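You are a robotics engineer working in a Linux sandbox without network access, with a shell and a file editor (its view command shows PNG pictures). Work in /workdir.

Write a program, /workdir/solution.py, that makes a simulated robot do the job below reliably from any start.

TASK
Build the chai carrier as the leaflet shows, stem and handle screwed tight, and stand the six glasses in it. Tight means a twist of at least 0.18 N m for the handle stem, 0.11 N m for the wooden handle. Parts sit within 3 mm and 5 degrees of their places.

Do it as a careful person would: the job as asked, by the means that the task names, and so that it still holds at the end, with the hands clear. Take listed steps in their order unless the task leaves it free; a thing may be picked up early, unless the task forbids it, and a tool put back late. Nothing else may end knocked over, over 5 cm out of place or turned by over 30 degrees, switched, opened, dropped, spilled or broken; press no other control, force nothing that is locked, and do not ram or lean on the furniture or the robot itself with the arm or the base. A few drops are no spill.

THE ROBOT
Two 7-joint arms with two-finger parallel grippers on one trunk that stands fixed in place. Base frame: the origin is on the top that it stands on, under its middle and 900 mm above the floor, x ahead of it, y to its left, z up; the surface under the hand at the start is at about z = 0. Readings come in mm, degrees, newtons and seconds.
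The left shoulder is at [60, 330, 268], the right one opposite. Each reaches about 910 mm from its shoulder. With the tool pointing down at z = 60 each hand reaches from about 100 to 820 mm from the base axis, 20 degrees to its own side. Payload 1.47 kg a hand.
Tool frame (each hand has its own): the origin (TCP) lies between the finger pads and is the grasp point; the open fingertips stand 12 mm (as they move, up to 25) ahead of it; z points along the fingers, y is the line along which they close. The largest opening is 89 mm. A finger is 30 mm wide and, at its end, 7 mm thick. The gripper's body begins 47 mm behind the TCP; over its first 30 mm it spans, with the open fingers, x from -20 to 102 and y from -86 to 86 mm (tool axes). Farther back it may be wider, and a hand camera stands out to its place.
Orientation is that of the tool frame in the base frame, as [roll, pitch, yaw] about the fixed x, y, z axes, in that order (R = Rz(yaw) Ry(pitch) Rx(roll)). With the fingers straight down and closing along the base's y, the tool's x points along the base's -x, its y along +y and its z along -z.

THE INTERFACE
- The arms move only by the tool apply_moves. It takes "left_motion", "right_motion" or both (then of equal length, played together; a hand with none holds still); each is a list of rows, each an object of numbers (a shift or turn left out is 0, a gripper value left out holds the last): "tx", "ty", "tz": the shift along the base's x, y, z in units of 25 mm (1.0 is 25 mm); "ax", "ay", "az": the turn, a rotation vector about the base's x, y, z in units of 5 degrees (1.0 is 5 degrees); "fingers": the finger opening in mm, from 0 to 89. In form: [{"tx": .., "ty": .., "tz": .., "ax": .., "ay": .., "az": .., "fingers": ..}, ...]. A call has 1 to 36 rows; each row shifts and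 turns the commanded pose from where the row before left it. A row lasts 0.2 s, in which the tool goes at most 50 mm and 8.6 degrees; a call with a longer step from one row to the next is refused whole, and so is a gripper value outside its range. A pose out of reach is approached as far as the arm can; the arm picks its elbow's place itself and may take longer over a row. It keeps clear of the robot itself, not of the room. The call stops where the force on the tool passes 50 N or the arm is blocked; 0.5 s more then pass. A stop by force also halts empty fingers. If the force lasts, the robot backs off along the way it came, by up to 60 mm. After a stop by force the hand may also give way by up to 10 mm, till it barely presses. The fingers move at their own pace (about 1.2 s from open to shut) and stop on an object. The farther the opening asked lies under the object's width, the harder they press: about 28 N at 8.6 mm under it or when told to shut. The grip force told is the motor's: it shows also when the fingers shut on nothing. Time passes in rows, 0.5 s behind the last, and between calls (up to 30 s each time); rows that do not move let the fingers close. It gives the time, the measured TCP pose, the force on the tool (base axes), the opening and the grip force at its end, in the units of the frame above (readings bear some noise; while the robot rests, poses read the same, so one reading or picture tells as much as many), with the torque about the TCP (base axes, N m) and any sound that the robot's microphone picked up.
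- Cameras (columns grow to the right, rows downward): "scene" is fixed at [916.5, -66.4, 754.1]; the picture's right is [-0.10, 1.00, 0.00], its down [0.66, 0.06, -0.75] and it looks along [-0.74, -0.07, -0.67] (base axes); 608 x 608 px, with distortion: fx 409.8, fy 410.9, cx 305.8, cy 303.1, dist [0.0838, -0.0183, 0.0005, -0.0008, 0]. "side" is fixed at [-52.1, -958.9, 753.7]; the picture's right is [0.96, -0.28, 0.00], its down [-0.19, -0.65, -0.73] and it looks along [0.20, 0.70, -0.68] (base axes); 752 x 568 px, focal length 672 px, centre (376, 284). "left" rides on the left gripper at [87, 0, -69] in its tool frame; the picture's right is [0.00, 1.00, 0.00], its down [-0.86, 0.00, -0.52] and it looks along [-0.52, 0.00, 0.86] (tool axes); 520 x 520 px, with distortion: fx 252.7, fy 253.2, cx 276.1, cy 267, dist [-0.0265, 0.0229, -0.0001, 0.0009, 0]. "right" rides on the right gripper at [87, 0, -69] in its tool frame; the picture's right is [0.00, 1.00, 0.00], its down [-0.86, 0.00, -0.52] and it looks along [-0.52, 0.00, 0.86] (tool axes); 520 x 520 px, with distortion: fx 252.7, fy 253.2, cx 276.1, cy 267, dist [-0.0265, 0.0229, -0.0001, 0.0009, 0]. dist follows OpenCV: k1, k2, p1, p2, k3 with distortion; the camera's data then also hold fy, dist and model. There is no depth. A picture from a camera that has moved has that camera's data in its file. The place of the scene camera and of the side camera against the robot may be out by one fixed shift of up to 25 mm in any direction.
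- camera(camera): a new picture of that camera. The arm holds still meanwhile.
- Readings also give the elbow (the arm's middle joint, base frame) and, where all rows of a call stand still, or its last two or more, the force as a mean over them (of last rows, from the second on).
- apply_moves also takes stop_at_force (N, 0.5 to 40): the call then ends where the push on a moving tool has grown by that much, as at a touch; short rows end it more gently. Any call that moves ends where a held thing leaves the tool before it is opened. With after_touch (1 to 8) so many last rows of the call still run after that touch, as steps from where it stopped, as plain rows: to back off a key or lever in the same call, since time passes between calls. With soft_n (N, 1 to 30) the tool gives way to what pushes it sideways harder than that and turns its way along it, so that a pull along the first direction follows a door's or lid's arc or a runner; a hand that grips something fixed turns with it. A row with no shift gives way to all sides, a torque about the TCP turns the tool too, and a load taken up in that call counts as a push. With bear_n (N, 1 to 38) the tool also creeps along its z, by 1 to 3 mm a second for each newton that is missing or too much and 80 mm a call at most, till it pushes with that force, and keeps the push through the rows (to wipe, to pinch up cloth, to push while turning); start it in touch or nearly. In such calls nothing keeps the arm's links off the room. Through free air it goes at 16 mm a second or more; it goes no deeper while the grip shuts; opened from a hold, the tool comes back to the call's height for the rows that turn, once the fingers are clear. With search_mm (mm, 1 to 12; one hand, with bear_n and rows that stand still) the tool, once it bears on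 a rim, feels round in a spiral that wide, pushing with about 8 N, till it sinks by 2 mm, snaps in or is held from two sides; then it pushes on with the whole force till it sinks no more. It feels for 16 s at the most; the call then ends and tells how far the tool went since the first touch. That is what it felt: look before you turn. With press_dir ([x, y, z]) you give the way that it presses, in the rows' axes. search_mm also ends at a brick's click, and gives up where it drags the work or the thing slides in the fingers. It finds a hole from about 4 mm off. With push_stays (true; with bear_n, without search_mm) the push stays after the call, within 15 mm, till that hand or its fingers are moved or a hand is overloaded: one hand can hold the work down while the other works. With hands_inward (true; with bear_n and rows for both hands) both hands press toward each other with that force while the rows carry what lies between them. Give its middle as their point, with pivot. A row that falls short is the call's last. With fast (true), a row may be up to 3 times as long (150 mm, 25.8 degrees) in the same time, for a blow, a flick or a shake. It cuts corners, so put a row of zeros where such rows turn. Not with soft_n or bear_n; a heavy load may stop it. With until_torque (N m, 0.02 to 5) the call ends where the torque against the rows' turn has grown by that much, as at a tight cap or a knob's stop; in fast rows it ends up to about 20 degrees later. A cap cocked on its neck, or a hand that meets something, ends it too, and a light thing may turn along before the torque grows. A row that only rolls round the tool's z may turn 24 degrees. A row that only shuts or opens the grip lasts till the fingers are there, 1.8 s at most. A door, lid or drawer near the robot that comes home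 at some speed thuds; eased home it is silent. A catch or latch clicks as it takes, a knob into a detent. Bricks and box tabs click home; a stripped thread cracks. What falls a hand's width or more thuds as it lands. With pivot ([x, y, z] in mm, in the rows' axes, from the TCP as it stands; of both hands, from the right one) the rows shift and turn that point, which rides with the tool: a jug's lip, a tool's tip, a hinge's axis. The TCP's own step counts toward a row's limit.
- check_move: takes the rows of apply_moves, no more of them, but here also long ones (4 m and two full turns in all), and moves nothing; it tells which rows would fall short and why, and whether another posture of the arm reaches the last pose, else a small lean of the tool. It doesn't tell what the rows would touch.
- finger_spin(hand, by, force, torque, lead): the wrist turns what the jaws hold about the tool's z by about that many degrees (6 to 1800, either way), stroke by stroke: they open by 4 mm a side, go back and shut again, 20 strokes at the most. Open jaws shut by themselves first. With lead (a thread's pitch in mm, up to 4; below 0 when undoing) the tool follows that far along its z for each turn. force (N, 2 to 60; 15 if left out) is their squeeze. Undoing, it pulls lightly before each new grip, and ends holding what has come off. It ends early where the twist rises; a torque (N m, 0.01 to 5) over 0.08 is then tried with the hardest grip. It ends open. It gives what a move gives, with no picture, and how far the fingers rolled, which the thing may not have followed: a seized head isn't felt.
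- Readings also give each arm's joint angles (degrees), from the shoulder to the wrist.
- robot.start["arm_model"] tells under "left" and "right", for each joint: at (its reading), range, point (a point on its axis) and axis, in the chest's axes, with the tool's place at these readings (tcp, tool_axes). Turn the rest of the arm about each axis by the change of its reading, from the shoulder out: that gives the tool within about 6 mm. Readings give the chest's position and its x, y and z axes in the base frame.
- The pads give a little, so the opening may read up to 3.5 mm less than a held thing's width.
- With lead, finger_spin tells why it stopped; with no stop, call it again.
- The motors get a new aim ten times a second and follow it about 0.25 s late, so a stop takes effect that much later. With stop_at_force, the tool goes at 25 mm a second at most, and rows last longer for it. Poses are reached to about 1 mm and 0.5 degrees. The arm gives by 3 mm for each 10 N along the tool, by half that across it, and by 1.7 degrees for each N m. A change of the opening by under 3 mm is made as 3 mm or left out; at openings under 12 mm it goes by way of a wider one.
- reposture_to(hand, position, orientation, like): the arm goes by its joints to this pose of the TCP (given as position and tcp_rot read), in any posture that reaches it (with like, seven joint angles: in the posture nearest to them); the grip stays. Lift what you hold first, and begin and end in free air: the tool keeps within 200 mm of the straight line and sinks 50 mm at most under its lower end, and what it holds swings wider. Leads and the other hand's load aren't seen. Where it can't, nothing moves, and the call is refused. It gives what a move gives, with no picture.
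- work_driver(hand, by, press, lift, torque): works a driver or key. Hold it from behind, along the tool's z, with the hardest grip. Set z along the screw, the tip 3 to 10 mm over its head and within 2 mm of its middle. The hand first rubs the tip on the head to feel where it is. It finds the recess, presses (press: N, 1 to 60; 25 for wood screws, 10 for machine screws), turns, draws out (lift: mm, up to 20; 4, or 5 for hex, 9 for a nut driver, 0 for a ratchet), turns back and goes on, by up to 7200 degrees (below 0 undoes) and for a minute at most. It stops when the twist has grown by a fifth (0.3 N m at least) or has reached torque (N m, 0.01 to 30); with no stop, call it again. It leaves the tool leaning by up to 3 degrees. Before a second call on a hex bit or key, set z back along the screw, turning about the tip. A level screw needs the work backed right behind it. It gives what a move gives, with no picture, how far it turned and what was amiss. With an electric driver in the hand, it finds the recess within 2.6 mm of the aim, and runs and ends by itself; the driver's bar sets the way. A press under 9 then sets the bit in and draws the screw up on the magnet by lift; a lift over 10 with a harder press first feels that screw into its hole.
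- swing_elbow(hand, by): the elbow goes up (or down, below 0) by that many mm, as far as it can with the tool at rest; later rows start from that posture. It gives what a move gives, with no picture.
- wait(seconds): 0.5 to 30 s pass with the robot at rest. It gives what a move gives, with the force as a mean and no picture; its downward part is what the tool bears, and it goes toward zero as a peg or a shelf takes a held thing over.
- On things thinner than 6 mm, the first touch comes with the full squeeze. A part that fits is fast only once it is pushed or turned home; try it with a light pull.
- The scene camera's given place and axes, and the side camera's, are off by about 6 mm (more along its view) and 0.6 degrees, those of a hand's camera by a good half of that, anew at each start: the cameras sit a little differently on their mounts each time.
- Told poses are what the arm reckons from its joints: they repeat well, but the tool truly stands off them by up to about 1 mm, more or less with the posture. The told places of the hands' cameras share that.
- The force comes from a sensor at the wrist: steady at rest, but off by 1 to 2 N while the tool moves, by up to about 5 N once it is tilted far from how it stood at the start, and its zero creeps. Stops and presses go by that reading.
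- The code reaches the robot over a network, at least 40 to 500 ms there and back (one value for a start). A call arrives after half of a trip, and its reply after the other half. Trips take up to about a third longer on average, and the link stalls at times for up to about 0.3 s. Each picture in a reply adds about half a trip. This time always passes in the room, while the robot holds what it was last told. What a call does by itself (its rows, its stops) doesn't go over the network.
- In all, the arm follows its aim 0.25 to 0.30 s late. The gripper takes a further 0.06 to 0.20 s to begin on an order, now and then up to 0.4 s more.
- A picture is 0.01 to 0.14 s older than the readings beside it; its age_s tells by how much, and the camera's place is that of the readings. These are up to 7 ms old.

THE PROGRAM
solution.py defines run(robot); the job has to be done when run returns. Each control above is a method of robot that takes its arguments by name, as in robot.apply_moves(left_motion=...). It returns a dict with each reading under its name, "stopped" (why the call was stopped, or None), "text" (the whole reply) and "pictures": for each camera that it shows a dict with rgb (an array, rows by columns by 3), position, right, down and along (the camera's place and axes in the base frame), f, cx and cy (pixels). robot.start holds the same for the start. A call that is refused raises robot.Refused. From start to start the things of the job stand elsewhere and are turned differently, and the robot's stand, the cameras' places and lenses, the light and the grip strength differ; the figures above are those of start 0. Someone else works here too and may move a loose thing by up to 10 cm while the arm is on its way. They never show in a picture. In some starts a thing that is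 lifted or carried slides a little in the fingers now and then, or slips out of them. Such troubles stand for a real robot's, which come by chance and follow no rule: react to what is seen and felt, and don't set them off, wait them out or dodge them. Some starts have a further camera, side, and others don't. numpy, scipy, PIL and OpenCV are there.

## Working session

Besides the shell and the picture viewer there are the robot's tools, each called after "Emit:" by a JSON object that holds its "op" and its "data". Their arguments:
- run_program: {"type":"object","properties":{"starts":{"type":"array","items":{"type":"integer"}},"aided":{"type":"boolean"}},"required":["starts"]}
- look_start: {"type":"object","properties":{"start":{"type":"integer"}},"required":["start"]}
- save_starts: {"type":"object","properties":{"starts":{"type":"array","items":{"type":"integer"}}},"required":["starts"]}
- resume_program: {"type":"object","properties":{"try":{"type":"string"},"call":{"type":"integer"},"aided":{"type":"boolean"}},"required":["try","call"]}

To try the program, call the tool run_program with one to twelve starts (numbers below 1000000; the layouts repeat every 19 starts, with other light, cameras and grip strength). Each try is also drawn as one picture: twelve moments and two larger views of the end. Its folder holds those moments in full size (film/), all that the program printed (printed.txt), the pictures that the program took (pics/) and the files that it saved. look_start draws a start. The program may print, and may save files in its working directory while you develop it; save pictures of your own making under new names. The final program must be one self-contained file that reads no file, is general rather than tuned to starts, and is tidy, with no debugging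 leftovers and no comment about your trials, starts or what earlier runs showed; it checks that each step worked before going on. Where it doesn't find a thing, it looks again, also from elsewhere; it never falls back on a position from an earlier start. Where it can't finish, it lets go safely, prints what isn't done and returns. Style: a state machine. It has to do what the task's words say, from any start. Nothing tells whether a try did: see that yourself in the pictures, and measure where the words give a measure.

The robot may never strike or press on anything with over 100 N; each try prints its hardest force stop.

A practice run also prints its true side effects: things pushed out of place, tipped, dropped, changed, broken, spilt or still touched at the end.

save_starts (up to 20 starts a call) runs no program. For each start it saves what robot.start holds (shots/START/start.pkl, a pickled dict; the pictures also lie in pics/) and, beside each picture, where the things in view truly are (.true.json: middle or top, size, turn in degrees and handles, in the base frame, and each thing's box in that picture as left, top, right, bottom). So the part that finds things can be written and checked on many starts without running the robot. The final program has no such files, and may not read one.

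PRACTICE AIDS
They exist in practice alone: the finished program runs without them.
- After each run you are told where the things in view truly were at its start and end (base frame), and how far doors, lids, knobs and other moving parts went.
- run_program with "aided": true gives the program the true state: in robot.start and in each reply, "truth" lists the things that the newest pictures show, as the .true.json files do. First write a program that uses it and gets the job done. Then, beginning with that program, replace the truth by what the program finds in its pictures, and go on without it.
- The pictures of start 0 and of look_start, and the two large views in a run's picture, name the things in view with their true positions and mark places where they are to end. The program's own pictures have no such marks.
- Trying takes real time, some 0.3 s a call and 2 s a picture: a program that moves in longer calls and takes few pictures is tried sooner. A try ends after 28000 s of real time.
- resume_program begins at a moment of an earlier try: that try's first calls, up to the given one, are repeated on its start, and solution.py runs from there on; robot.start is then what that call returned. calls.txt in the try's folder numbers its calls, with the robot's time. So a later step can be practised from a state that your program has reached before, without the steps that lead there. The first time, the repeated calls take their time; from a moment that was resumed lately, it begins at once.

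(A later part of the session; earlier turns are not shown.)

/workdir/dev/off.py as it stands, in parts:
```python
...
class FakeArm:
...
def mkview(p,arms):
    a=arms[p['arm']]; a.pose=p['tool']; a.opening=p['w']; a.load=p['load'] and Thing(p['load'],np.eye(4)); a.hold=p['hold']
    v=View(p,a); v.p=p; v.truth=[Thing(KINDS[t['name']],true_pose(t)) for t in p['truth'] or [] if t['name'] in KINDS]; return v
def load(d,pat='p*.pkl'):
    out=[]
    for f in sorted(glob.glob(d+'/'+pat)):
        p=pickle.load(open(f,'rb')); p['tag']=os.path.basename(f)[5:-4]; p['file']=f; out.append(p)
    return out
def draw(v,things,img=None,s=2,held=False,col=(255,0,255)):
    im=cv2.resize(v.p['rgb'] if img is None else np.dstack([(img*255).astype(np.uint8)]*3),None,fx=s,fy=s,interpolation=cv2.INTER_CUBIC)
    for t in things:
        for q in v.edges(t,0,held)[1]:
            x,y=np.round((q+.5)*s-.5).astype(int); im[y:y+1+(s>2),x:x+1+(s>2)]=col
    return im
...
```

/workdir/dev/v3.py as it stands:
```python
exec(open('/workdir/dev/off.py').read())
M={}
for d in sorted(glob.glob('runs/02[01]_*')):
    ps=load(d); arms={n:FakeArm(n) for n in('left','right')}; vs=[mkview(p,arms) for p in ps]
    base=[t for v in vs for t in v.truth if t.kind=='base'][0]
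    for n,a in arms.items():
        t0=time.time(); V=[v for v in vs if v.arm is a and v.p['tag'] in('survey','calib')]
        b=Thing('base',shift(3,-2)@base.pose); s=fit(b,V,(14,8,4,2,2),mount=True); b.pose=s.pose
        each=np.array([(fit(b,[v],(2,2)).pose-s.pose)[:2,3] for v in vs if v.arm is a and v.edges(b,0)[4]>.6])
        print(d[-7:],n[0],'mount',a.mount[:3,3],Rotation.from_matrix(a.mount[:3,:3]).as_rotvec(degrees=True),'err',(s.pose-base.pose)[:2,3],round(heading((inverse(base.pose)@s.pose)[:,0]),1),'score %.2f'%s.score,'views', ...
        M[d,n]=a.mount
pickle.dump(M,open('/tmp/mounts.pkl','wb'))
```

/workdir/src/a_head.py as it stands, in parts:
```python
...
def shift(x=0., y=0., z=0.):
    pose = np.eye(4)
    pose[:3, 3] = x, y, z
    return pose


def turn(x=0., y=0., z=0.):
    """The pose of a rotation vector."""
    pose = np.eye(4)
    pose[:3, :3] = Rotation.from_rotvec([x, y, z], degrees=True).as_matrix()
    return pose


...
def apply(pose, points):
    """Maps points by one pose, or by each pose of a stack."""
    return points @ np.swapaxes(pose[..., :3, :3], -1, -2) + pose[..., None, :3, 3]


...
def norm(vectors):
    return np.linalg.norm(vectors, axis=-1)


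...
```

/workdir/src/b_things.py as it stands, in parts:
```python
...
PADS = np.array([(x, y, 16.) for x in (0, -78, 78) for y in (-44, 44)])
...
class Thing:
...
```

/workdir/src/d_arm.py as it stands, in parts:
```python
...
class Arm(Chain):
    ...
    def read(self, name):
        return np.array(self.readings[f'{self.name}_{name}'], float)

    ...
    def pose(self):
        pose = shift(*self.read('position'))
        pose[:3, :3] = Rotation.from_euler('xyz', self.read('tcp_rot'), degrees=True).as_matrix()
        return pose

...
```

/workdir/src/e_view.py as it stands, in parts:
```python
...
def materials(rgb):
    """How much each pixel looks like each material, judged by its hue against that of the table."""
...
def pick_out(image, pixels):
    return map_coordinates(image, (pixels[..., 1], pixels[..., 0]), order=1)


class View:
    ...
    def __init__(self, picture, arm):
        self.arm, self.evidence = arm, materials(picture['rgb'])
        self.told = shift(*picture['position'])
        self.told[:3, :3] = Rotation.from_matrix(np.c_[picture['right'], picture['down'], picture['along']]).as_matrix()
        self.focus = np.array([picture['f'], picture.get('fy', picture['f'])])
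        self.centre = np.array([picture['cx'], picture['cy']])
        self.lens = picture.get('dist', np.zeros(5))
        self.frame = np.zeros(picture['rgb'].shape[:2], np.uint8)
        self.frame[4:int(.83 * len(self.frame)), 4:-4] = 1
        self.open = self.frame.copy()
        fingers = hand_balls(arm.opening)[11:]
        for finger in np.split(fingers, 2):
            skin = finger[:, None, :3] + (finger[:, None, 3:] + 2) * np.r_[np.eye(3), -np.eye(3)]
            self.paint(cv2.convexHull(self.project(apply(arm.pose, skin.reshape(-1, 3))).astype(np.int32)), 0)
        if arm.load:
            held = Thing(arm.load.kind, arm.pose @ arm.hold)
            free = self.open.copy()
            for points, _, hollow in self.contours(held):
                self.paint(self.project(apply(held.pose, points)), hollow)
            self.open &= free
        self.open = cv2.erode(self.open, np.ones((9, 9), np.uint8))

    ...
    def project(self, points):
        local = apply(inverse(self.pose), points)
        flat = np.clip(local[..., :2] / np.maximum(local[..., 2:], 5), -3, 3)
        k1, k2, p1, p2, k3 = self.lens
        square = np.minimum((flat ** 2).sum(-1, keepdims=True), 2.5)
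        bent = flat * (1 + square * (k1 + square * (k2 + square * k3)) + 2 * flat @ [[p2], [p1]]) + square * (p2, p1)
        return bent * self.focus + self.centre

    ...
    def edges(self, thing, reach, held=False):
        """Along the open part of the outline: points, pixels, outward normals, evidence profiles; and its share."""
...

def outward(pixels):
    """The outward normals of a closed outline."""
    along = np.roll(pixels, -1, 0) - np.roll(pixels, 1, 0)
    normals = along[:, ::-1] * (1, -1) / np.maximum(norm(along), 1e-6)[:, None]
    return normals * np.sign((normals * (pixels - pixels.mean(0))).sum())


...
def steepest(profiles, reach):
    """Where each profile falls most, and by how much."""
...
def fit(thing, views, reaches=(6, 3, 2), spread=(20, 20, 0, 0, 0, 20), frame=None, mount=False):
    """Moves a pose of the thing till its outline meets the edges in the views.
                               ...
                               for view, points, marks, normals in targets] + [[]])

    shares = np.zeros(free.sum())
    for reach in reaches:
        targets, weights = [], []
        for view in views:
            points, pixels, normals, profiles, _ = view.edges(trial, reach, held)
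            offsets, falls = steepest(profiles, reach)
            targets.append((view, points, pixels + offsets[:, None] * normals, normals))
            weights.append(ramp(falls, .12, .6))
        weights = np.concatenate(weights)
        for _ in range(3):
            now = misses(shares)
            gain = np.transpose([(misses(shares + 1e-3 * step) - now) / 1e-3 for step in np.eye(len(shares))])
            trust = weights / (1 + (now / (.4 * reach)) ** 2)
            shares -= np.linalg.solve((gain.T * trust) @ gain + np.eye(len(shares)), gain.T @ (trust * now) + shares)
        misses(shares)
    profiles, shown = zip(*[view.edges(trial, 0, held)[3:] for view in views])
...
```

```bash
cd /workdir && cat > dev/v4.py <<'EOF'
exec(open('/workdir/dev/off.py').read())
np.set_printoptions(precision=2)
M=pickle.load(open('/tmp/mounts.pkl','rb'))
R={}
for d in sorted(glob.glob('runs/02[01]_*')):
    ps=load(d); arms={n:FakeArm(n) for n in('left','right')}
    for n in arms: arms[n].mount=M[d,n]
    vs=[mkview(p,arms) for p in ps]
    base=[t for v in vs for t in v.truth if t.kind=='base'][0]
    for n,a in arms.items():
        if n=='left': continue
        a.mount=M[d,n]; obs=[]
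        for v in vs:
            if v.arm is a and v.edges(base,0)[4]>.35:
                b=Thing('base',fit(base,[v],(6,3,2),spread=(5,5,5,1,1,1)).pose)
                P,px,N,pr,_=v.edges(b,2); o,f=steepest(pr,2)
                pad=(abs(P[:,0])<125)&(abs(P[:,1])<80); k=(f>.35)&pad
                obs.append((v,P[k],(px+o[:,None]*N)[k],N[k],v.focus.copy(),np.array(v.lens,float)))
        def res(z,use,sp=False):
            z=z*use; a.mount=shift(*z[:3])@turn(*z[3:6]); B=base.pose@shift(z[6],z[7],z[9])@turn(z[14],z[15],z[8]); r=[]
            for v,P,m,N,f,l in obs:
                v.focus=f*(1+z[10]/100); v.lens=l+[z[11]/100,0,0,0,0]
                c=PADS[norm(P[:,None]-PADS).argmin(1)]; Q=P+c*(z[12]/78,z[13]/44,0)
                r.append(((v.project(apply(B,Q))-m)*N).sum(1)-z[16])
            return r if sp else np.concatenate(r+[z*.01])
        for name,extra in dict(plain=[],z=[9],f=[10],k=[11],geo=[12,13],tilt=[14,15],all=[9,10,11,12,13,14,15]).items():
            use=np.zeros(17); use[:9]=1; use[16]=1; use[extra]=1
            z=least_squares(res,np.zeros(17),args=(use,),loss='soft_l1',f_scale=.3).x*use
            R.setdefault(name,[]).append(np.r_[z,np.sqrt(np.mean(np.minimum(res(z,use)**2,1)))])
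for k,v in R.items(): print(k,'\n mean',np.mean(v,0),'\n sd  ',np.std(v,0))
EOF
python dev/v4.py
```

```text
plain 
 mean [ 0.52  0.18 -2.19 -0.19  0.01 -0.07  0.21  0.03  0.06  0.    0.    0.    0.    0.    0.    0.    0.32  0.36] 
 sd   [2.51 1.46 3.26 0.19 0.25 0.24 0.82 0.89 0.21 0.   0.   0.   0.   0.   0.   0.   0.08 0.05]
z 
 mean [ 0.53 -0.16 -1.84 -0.21  0.   -0.07  0.21  0.02  0.06 -0.4   0.    0.    0.    0.    0.    0.    0.32  0.35] 
 sd   [2.51 1.82 3.58 0.2  0.25 0.24 0.82 0.88 0.21 1.35 0.   0.   0.   0.   0.   0.   0.08 0.05]
f 
 mean [ 0.39  0.27 -2.69 -0.17  0.03 -0.07  0.21  0.04  0.07  0.    0.18  0.    0.    0.    0.    0.    0.32  0.35] 
 sd   [2.43 1.43 3.54 0.19 0.25 0.24 0.82 0.89 0.2  0.   0.28 0.   0.   0.   0.   0.   0.08 0.05]
k 
 mean [ 0.51  0.19 -2.22 -0.19  0.01 -0.07  0.21  0.03  0.06  0.    0.    0.03  0.    0.    0.    0.    0.32  0.36] 
 sd   [2.5  1.48 3.3  0.19 0.26 0.24 0.82 0.89 0.21 0.   0.   0.16 0.   0.   0.   0.   0.08 0.05]
geo 
 mean [ 0.41  0.11 -1.98 -0.19  0.03 -0.07  0.21  0.04  0.06  0.    0.    0.   -0.13 -0.04  0.    0.    0.31  0.35] 
 sd   [2.46 1.45 3.29 0.19 0.24 0.24 0.81 0.88 0.2  0.   0.   0.   0.12 0.06 0.   0.   0.08 0.05]
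tilt 
 mean [ 0.54  0.21 -2.18 -0.18  0.   -0.07  0.22  0.03  0.06  0.    0.    0.    0.    0.    0.01 -0.02  0.32  0.35] 
 sd   [2.51 1.45 3.26 0.19 0.25 0.24 0.83 0.91 0.21 0.   0.   0.   0.   0.   0.16 0.12 0.08 0.05]
all 
 mean [ 0.16 -0.74 -1.89 -0.23  0.07 -0.05  0.21  0.03  0.07 -1.28  0.35  0.03 -0.14 -0.05  0.02 -0.01  0.31  0.34] 
 sd   [2.4  1.75 3.74 0.19 0.24 0.24 0.82 0.9  0.2  1.81 0.35 0.16 0.11 0.06 0.17 0.09 0.08 0.05]
```

```bash
cd /workdir && cat > dev/v5.py <<'EOF'
exec(open('/workdir/dev/off.py').read())
np.set_printoptions(precision=2)
M=pickle.load(open('/tmp/mounts.pkl','rb'))
d='runs/020_start50'; ps=load(d); arms={n:FakeArm(n) for n in('left','right')}
for n in arms: arms[n].mount=M[d,n]
vs=[mkview(p,arms) for p in ps]
base=[t for v in vs for t in v.truth if t.kind=='base'][0]
v=vs[4]; base.pose=fit(base,[v]).pose
a=draw(v,[base],s=3)[100:1000,200:1400]; b=draw(v,[base],v.evidence['teak'],s=3)[100:1000,200:1400]
v=[v for v in vs if v.p['tag']=='at_pillar'][0]; T=[t for t in v.truth if t.kind in('pillar','handle','rack')]
for t in T: s=fit(t,[v]); print(t.kind,(s.pose-t.pose)[:2,3],s.score,s.seen); t.pose=s.pose
c=draw(v,T,s=3)[:900,200:1400]; e=draw(v,T,v.evidence['brass'],s=3)[:900,200:1400]
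im=np.vstack([np.hstack([a,b]),np.hstack([c,e])]); cv2.imwrite('/tmp/m.png',cv2.resize(im,None,fx=.8,fy=.8,interpolation=cv2.INTER_AREA)[:,:,::-1])
EOF
python dev/v5.py
```

```text
Traceback (most recent call last):
  File "/workdir/dev/v5.py", line 10, in <module>
    v=[v for v in vs if v.p['tag']=='at_pillar'][0]; T=[t for t in v.truth if t.kind in('pillar','handle','rack')]
      ~~~~~~~~~~~~~~~~~~~~~~~~~~~~~~~~~~~~~~~~~~^^^
IndexError: list index out of range
```

View /tmp/m.png

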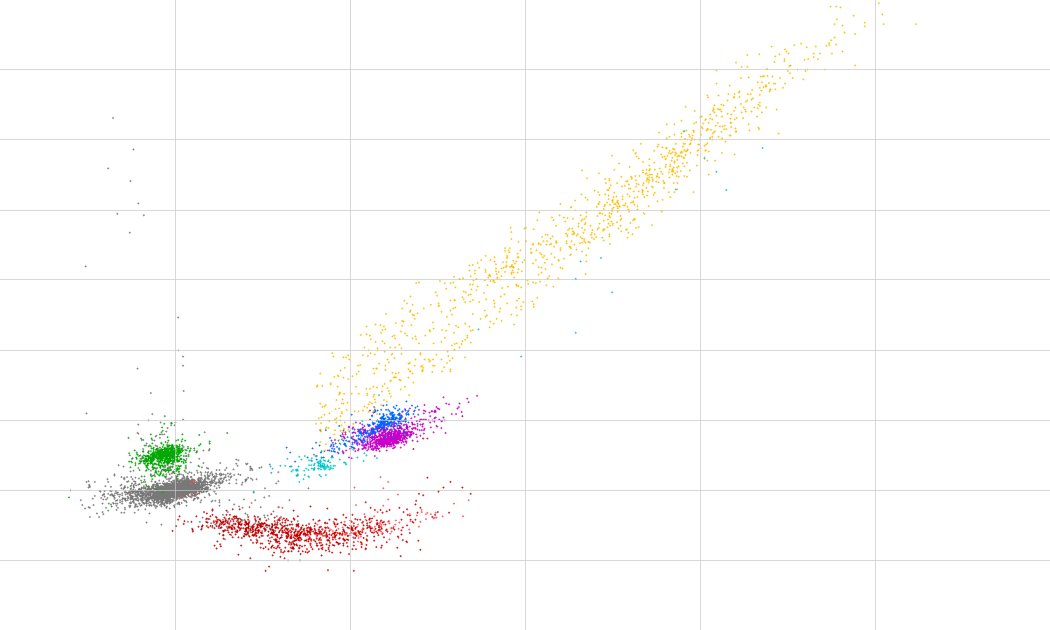

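```bash
cd /workdir && rm -f /tmp/m.png; ls runs/020_start50 runs/021_start66 | tr '\n' ' '; ls runs/02[01]_*/*at_* | sed 's/.*p0.._//' | sort | uniq -c
```

```text
runs/020_start50: calls.txt film film.png p000_survey.pkl p001_survey.pkl p002_survey.pkl p003_calib.pkl p004_calib.pkl p005_calib.pkl p006_calib.pkl p007_calib.pkl p008_calib.pkl p009_survey.pkl p010_survey.pkl p011_survey.pkl p012_at_glass.pkl p013_at_stem.pkl pics printed.txt solution.py  runs/021_start66: calls.txt film film.png p000_survey.pkl p001_survey.pkl p002_survey.pkl p003_calib.pkl p004_calib.pkl p005_calib.pkl p006_calib.pkl p007_calib.pkl p008_calib.pkl p009_survey.pkl p010_survey.pkl p011_survey.pkl p012_at_glass.pkl p013_at_stem.pkl pics printed.txt solution.py      18 at_glass.pkl
      2 at_pillar.pkl
     17 at_stem.pkl
```

```bash
cd /workdir && sed -i 's/020_start50/021_start67/; s/cv2.resize(im,None,fx=.8,fy=.8/cv2.resize(im,None,fx=.7,fy=.7/' dev/v5.py && python dev/v5.py
```

```text
rack [-0.23 -1.6 ] 0.623932953939309 0.0446927374301676
pillar [-0.31 -0.15] 0.6930079838505059 1.0
pillar [ 0.23 -0.52] 0.6880452659249144 1.0
pillar [ 0.43 -0.91] 0.5045454547642747 1.0
pillar [-0.26 -1.78] 0.4811794980519362 1.0
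handle [1.46 0.26] 0.3764007900582729 1.0
```

View /tmp/m.png

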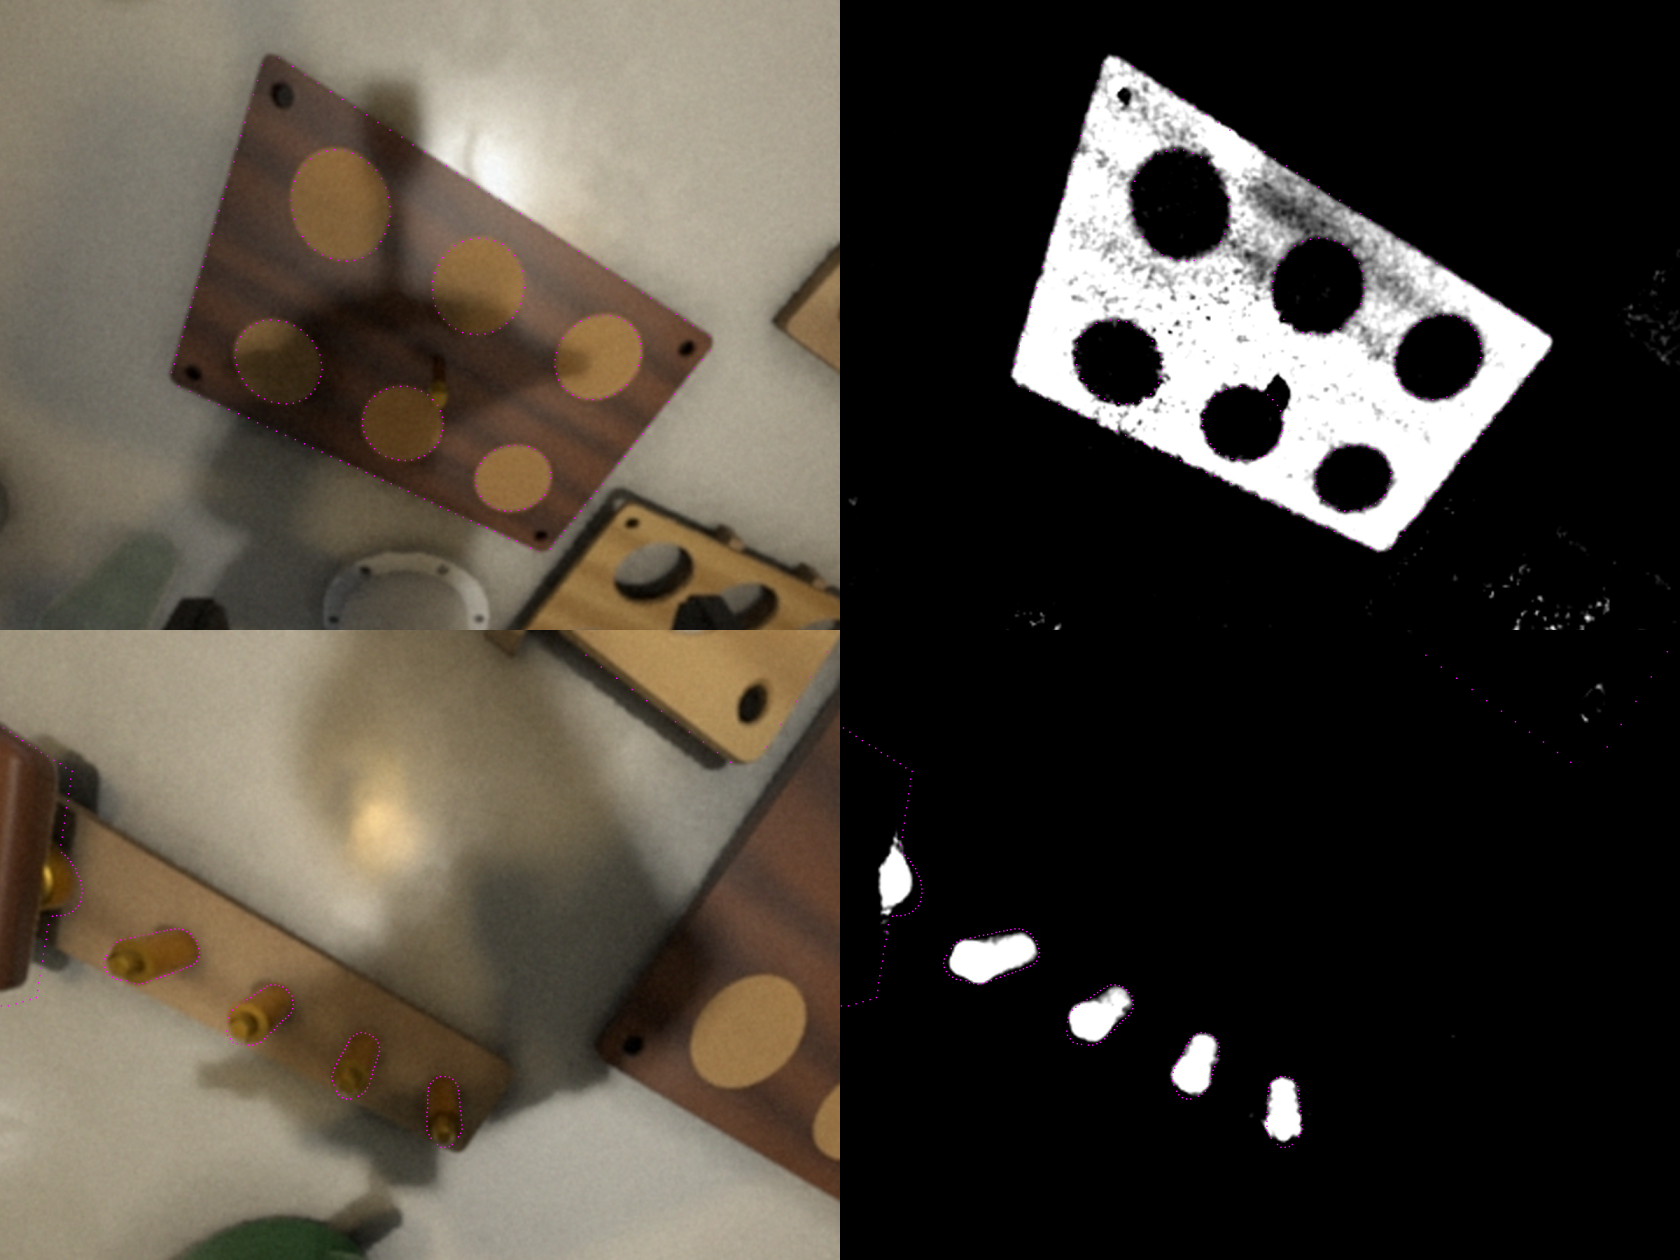

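```bash
cd /workdir && python - <<'EOF'
p='/workdir/src/e_view.py'; s=open(p).read()
s=s.replace('''        self.arm, self.evidence = arm, materials(picture['rgb'])
''','''        self.arm, self.evidence = arm, materials(picture['rgb'])
        self.colours = gaussian_filter(np.moveaxis(picture['rgb'], -1, 0).astype(float), (0, .6, .6))
''')
s=s.replace('''

def outward(pixels):''','''
    def sharpen(self, pixels, normals):
        """Moves points that lie near an edge onto the steepest change of colour."""
        steps = np.arange(-2.25, 2.3, .5)
        profiles = np.array([pick_out(plane, pixels[:, None] + steps[:, None] * normals[:, None])
                             for plane in self.colours])
        change = (profiles[..., -2:] - profiles[..., :2]).sum(-1, keepdims=True)
        slopes = (np.diff(profiles) * change).sum(0)
        weights = np.maximum(slopes - .5 * slopes.max(1, keepdims=True), 1e-9)
        return pixels + (weights @ (steps[1:] - .25) / weights.sum(1))[:, None] * normals


def outward(pixels):''')
s=s.replace('''            targets.append((view, points, pixels + offsets[:, None] * normals, normals))
''','''            marks = pixels + offsets[:, None] * normals
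            targets.append((view, points, view.sharpen(marks, normals) if reach < 3 else marks, normals))
''')
open(p,'w').write(s)
EOF
python dev/v3.py | cut -c1-130 | sed -n '2~2p'; cat > dev/v6.py <<'EOF'
exec(open('/workdir/dev/off.py').read())
np.set_printoptions(precision=2)
M=pickle.load(open('/tmp/mounts.pkl','rb'))
print('mount mean',np.mean([np.r_[m[:3,3],Rotation.from_matrix(m[:3,:3]).as_rotvec(degrees=True)] for m in M.values()],0))
E={}
for d in sorted(glob.glob('runs/02[01]_*')):
    ps=load(d); arms={n:FakeArm(n) for n in('left','right')}
    for n in arms: arms[n].mount=M[d,n]
    vs=[mkview(p,arms) for p in ps]
    for v in vs:
        for t in v.truth:
            if v.edges(t,0)[4]<.9: continue
            s=fit(t,[v],(4,2,2)); t2=Thing(t.kind,s.pose); e=(t2.middle-t.middle); 
            r=t.middle-v.pose[:3,3]; r[2]=0; r/=norm(r)
            if norm((t.middle-v.pose[:3,3])[:2])>260: continue
            P,px,N,pr,_=v.edges(t2,2); o,f=steepest(pr,2); m=v.sharpen(px+o[:,None]*N,N); b=np.median(((m-px)*N).sum(1)[f>.2])
            E.setdefault((t.kind,v.p['tag'][:2]),[]).append([e@r,np.cross(r,e)[2],s.score,b,np.median(o[f>.2])])
for k,v in sorted(E.items()): print(k,len(v),'radial,side,score,bias,ebias mean',np.mean(v,0),'sd',np.std(v,0),'minscore %.2f'%np.min(v,0)[2])
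EOF
python dev/v6.py
```

```text
start38 r mount [-3.5 -0.8 -8.2] [-0.2  0.  -0.1] err [ 0.2 -0.2] -0.1 score 0.72 views [0.6 0.4 0.8 0.1 0.1 0.1 1.3] 0.20s
start41 r mount [ 1.5 -1.3 -2.8] [-0.5  0.2 -0.3] err [ 1. -0.] 0.1 score 0.70 views [0.  0.1 0.1 0.  0.  0.7 0.4] 0.19s
start45 r mount [ 1.6  0.7 -1.5] [-0.1 -0.   0.2] err [-0.7 -0.7] -0.1 score 0.69 views [0.4 0.2 0.3 0.1 0.1 0.1 0.8] 0.20s
start49 r mount [ 0.5  1.1 -7. ] [-0.1  0.4  0. ] err [-1.4  0.8] 0.3 score 0.73 views [0.5 0.2 0.4 0.1 0.1 0.2 0.8] 0.20s
start50 r mount [ 0.5  0.9 -7. ] [-0.1 -0.3 -0.6] err [-0.6  1.1] 0.0 score 0.71 views [0.5 0.3 0.2 0.1 0.2 0.1 0.5 0.3] 0.21s
start56 r mount [-2.   3.7 -2.6] [-0.  -0.1  0. ] err [-0.7 -0.4] 0.0 score 0.72 views [0.2 0.2 0.2 0.3 0.3 0.1] 0.19s
start58 r mount [ 5.2 -0.4 -0.1] [-0.3  0.2 -0.3] err [-0.9 -2. ] 0.5 score 0.73 views [0.4 0.4 0.1 0.1 0.1] 0.19s
start59 r mount [ 1.7 -1.  -0.8] [-0.1 -0.1  0.2] err [ 0.8 -0.1] -0.0 score 0.73 views [0.3 0.1 0.3 0.2 0.2 0.2 1.3] 0.20s
start61 r mount [-0.   1.1 -0.1] [-0.5  0.3 -0.1] err [ 0.  -0.3] -0.2 score 0.78 views [0.2 0.3 0.1 0.2 0.2 0.7] 0.18s
start62 r mount [-2.7  2.6 -2. ] [ 0.   0.2 -0.2] err [0.3 0.3] 0.1 score 0.72 views [0.2 0.4 0.1 0.2 0.1 0.4 0.4] 0.20s
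start63 r mount [ 5.7 -1.4 -0.2] [-0.3 -0.3 -0.1] err [-1.1 -2. ] -0.4 score 0.72 views [0.3 0.9 0.1 0.1 0.1 0.7] 0.19s
start65 r mount [ 2.5  1.2 -0.8] [-0.  -0.   0.1] err [ 1.  -0.5] 0.3 score 0.74 views [0.5 0.3 0.3 0.1 0.2 0.2 0.4] 0.21s
start66 r mount [-2.2 -1.2  4. ] [-0.1 -0.1 -0.2] err [-0.9  1.3] 0.2 score 0.71 views [0.  0.3 0.  0.3 0.3 0.4 1.6 1.1] 0.22s
start67 r mount [-1.8  0.6  2.4] [0.3 0.1 0.3] err [ 0.4 -1. ] 0.2 score 0.68 views [0.5 0.2 0.3 0.2 0.2 0.2 0.4] 0.20s
start70 r mount [ 0.1  1.5 -3.7] [-0.2 -0.2 -0. ] err [-1.2  0.4] -0.0 score 0.75 views [0.3 0.5 0.  0.1 0. ] 0.18s
start71 r mount [ 1.6 -0.4 -4.1] [-0.   0.1 -0.3] err [-0.2  0.2] 0.3 score 0.74 views [0.4 0.2 0.2 0.2 0.2 0.5 0.5] 0.21s
start72 r mount [ 2.7 -1.7 -6.7] [-0.4 -0.6  0.2] err [-0.7  1.1] 0.1 score 0.69 views [0.3 0.2 0.  0.1 0.1 0.6] 0.19s
start73 r mount [ 1.1  2.3 -5.6] [-0.3 -0.3 -0.4] err [ 1.2 -0.5] -0.1 score 0.78 views [0.5 0.6 0.1 0.1 0.1 0.4 0.9] 0.20s
mount mean [ 0.39  0.85 -2.02 -0.08  0.03 -0.07]
('base', 'at') 1 radial,side,score,bias,ebias mean [-0.18 -1.01  0.7  -0.13 -0.66] sd [0. 0. 0. 0. 0.] minscore 0.70
('base', 'ca') 108 radial,side,score,bias,ebias mean [ 0.01 -0.01  0.74 -0.1  -0.52] sd [0.81 0.85 0.03 0.04 0.1 ] minscore 0.66
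('base', 'su') 52 radial,side,score,bias,ebias mean [ 0.01 -0.08  0.69 -0.07 -0.48] sd [0.84 0.93 0.05 0.04 0.12] minscore 0.59
('glass', 'at') 76 radial,side,score,bias,ebias mean [ 0.2   0.22  0.39 -0.24 -0.29] sd [1.44 0.93 0.07 0.43 0.3 ] minscore 0.24
('glass', 'ca') 63 radial,side,score,bias,ebias mean [ 1.05  0.11  0.44 -0.57 -0.5 ] sd [1.34 0.78 0.05 0.48 0.23] minscore 0.31
('glass', 'su') 264 radial,side,score,bias,ebias mean [ 0.24 -0.11  0.43 -0.27 -0.22] sd [1.1  0.98 0.06 0.29 0.29] minscore 0.25
('handle', 'at') 2 radial,side,score,bias,ebias mean [ 0.46  1.8   0.32 -0.6  -1.15] sd [0.98 0.18 0.03 0.55 0.42] minscore 0.30
('handle', 'su') 29 radial,side,score,bias,ebias mean [ 0.76  0.01  0.6  -0.23 -0.71] sd [0.97 1.23 0.03 0.31 0.22] minscore 0.50
('pillar', 'at') 9 radial,side,score,bias,ebias mean [-0.06 -0.21  0.57 -0.56 -1.31] sd [0.54 0.48 0.08 0.11 0.21] minscore 0.46
('pillar', 'ca') 12 radial,side,score,bias,ebias mean [-0.13  0.37  0.66 -0.33 -1.03] sd [0.74 1.23 0.08 0.06 0.14] minscore 0.52
('pillar', 'su') 143 radial,side,score,bias,ebias mean [-0.12 -0.04  0.69 -0.35 -1.04] sd [1.51 0.99 0.08 0.12 0.2 ] minscore 0.40
('rack', 'su') 39 radial,side,score,bias,ebias mean [-0.03  0.13  0.69 -0.31 -0.16] sd [0.91 0.94 0.06 0.09 0.28] minscore 0.54
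('stem', 'at') 25 radial,side,score,bias,ebias mean [ 0.6   0.11  0.74 -0.23 -0.63] sd [0.86 0.99 0.06 0.18 0.27] minscore 0.61
('stem', 'ca') 40 radial,side,score,bias,ebias mean [ 0.44 -0.19  0.69 -0.12 -0.79] sd [0.83 1.2  0.05 0.32 0.25] minscore 0.55
('stem', 'su') 42 radial,side,score,bias,ebias mean [ 0.28 -0.12  0.69 -0.17 -0.61] sd [0.96 0.81 0.07 0.16 0.23] minscore 0.44
```

```bash
cd /workdir && tail -n 7 runs/021_start65/calls.txt | cut -c1-420; python - <<'EOF'
import pickle,numpy as np
np.set_printoptions(precision=1,suppress=True)
p=pickle.load(open('runs/021_start65/p012_at_glass.pkl','rb')); print(p['tool'],p['arm'])
EOF
```

```text
31 56.7 s camera
32 60.9 s reposture_to
33 63.4 s reposture_to
34 66.3 s reposture_to
35 67.9 s reposture_to
36 68.2 s camera
37 69.4 s reposture_to
[[  0.5   0.9   0.  303.5]
 [  0.9  -0.5  -0.   78.1]
 [ -0.    0.   -1.  234.8]
 [  0.    0.    0.    1. ]] right
```

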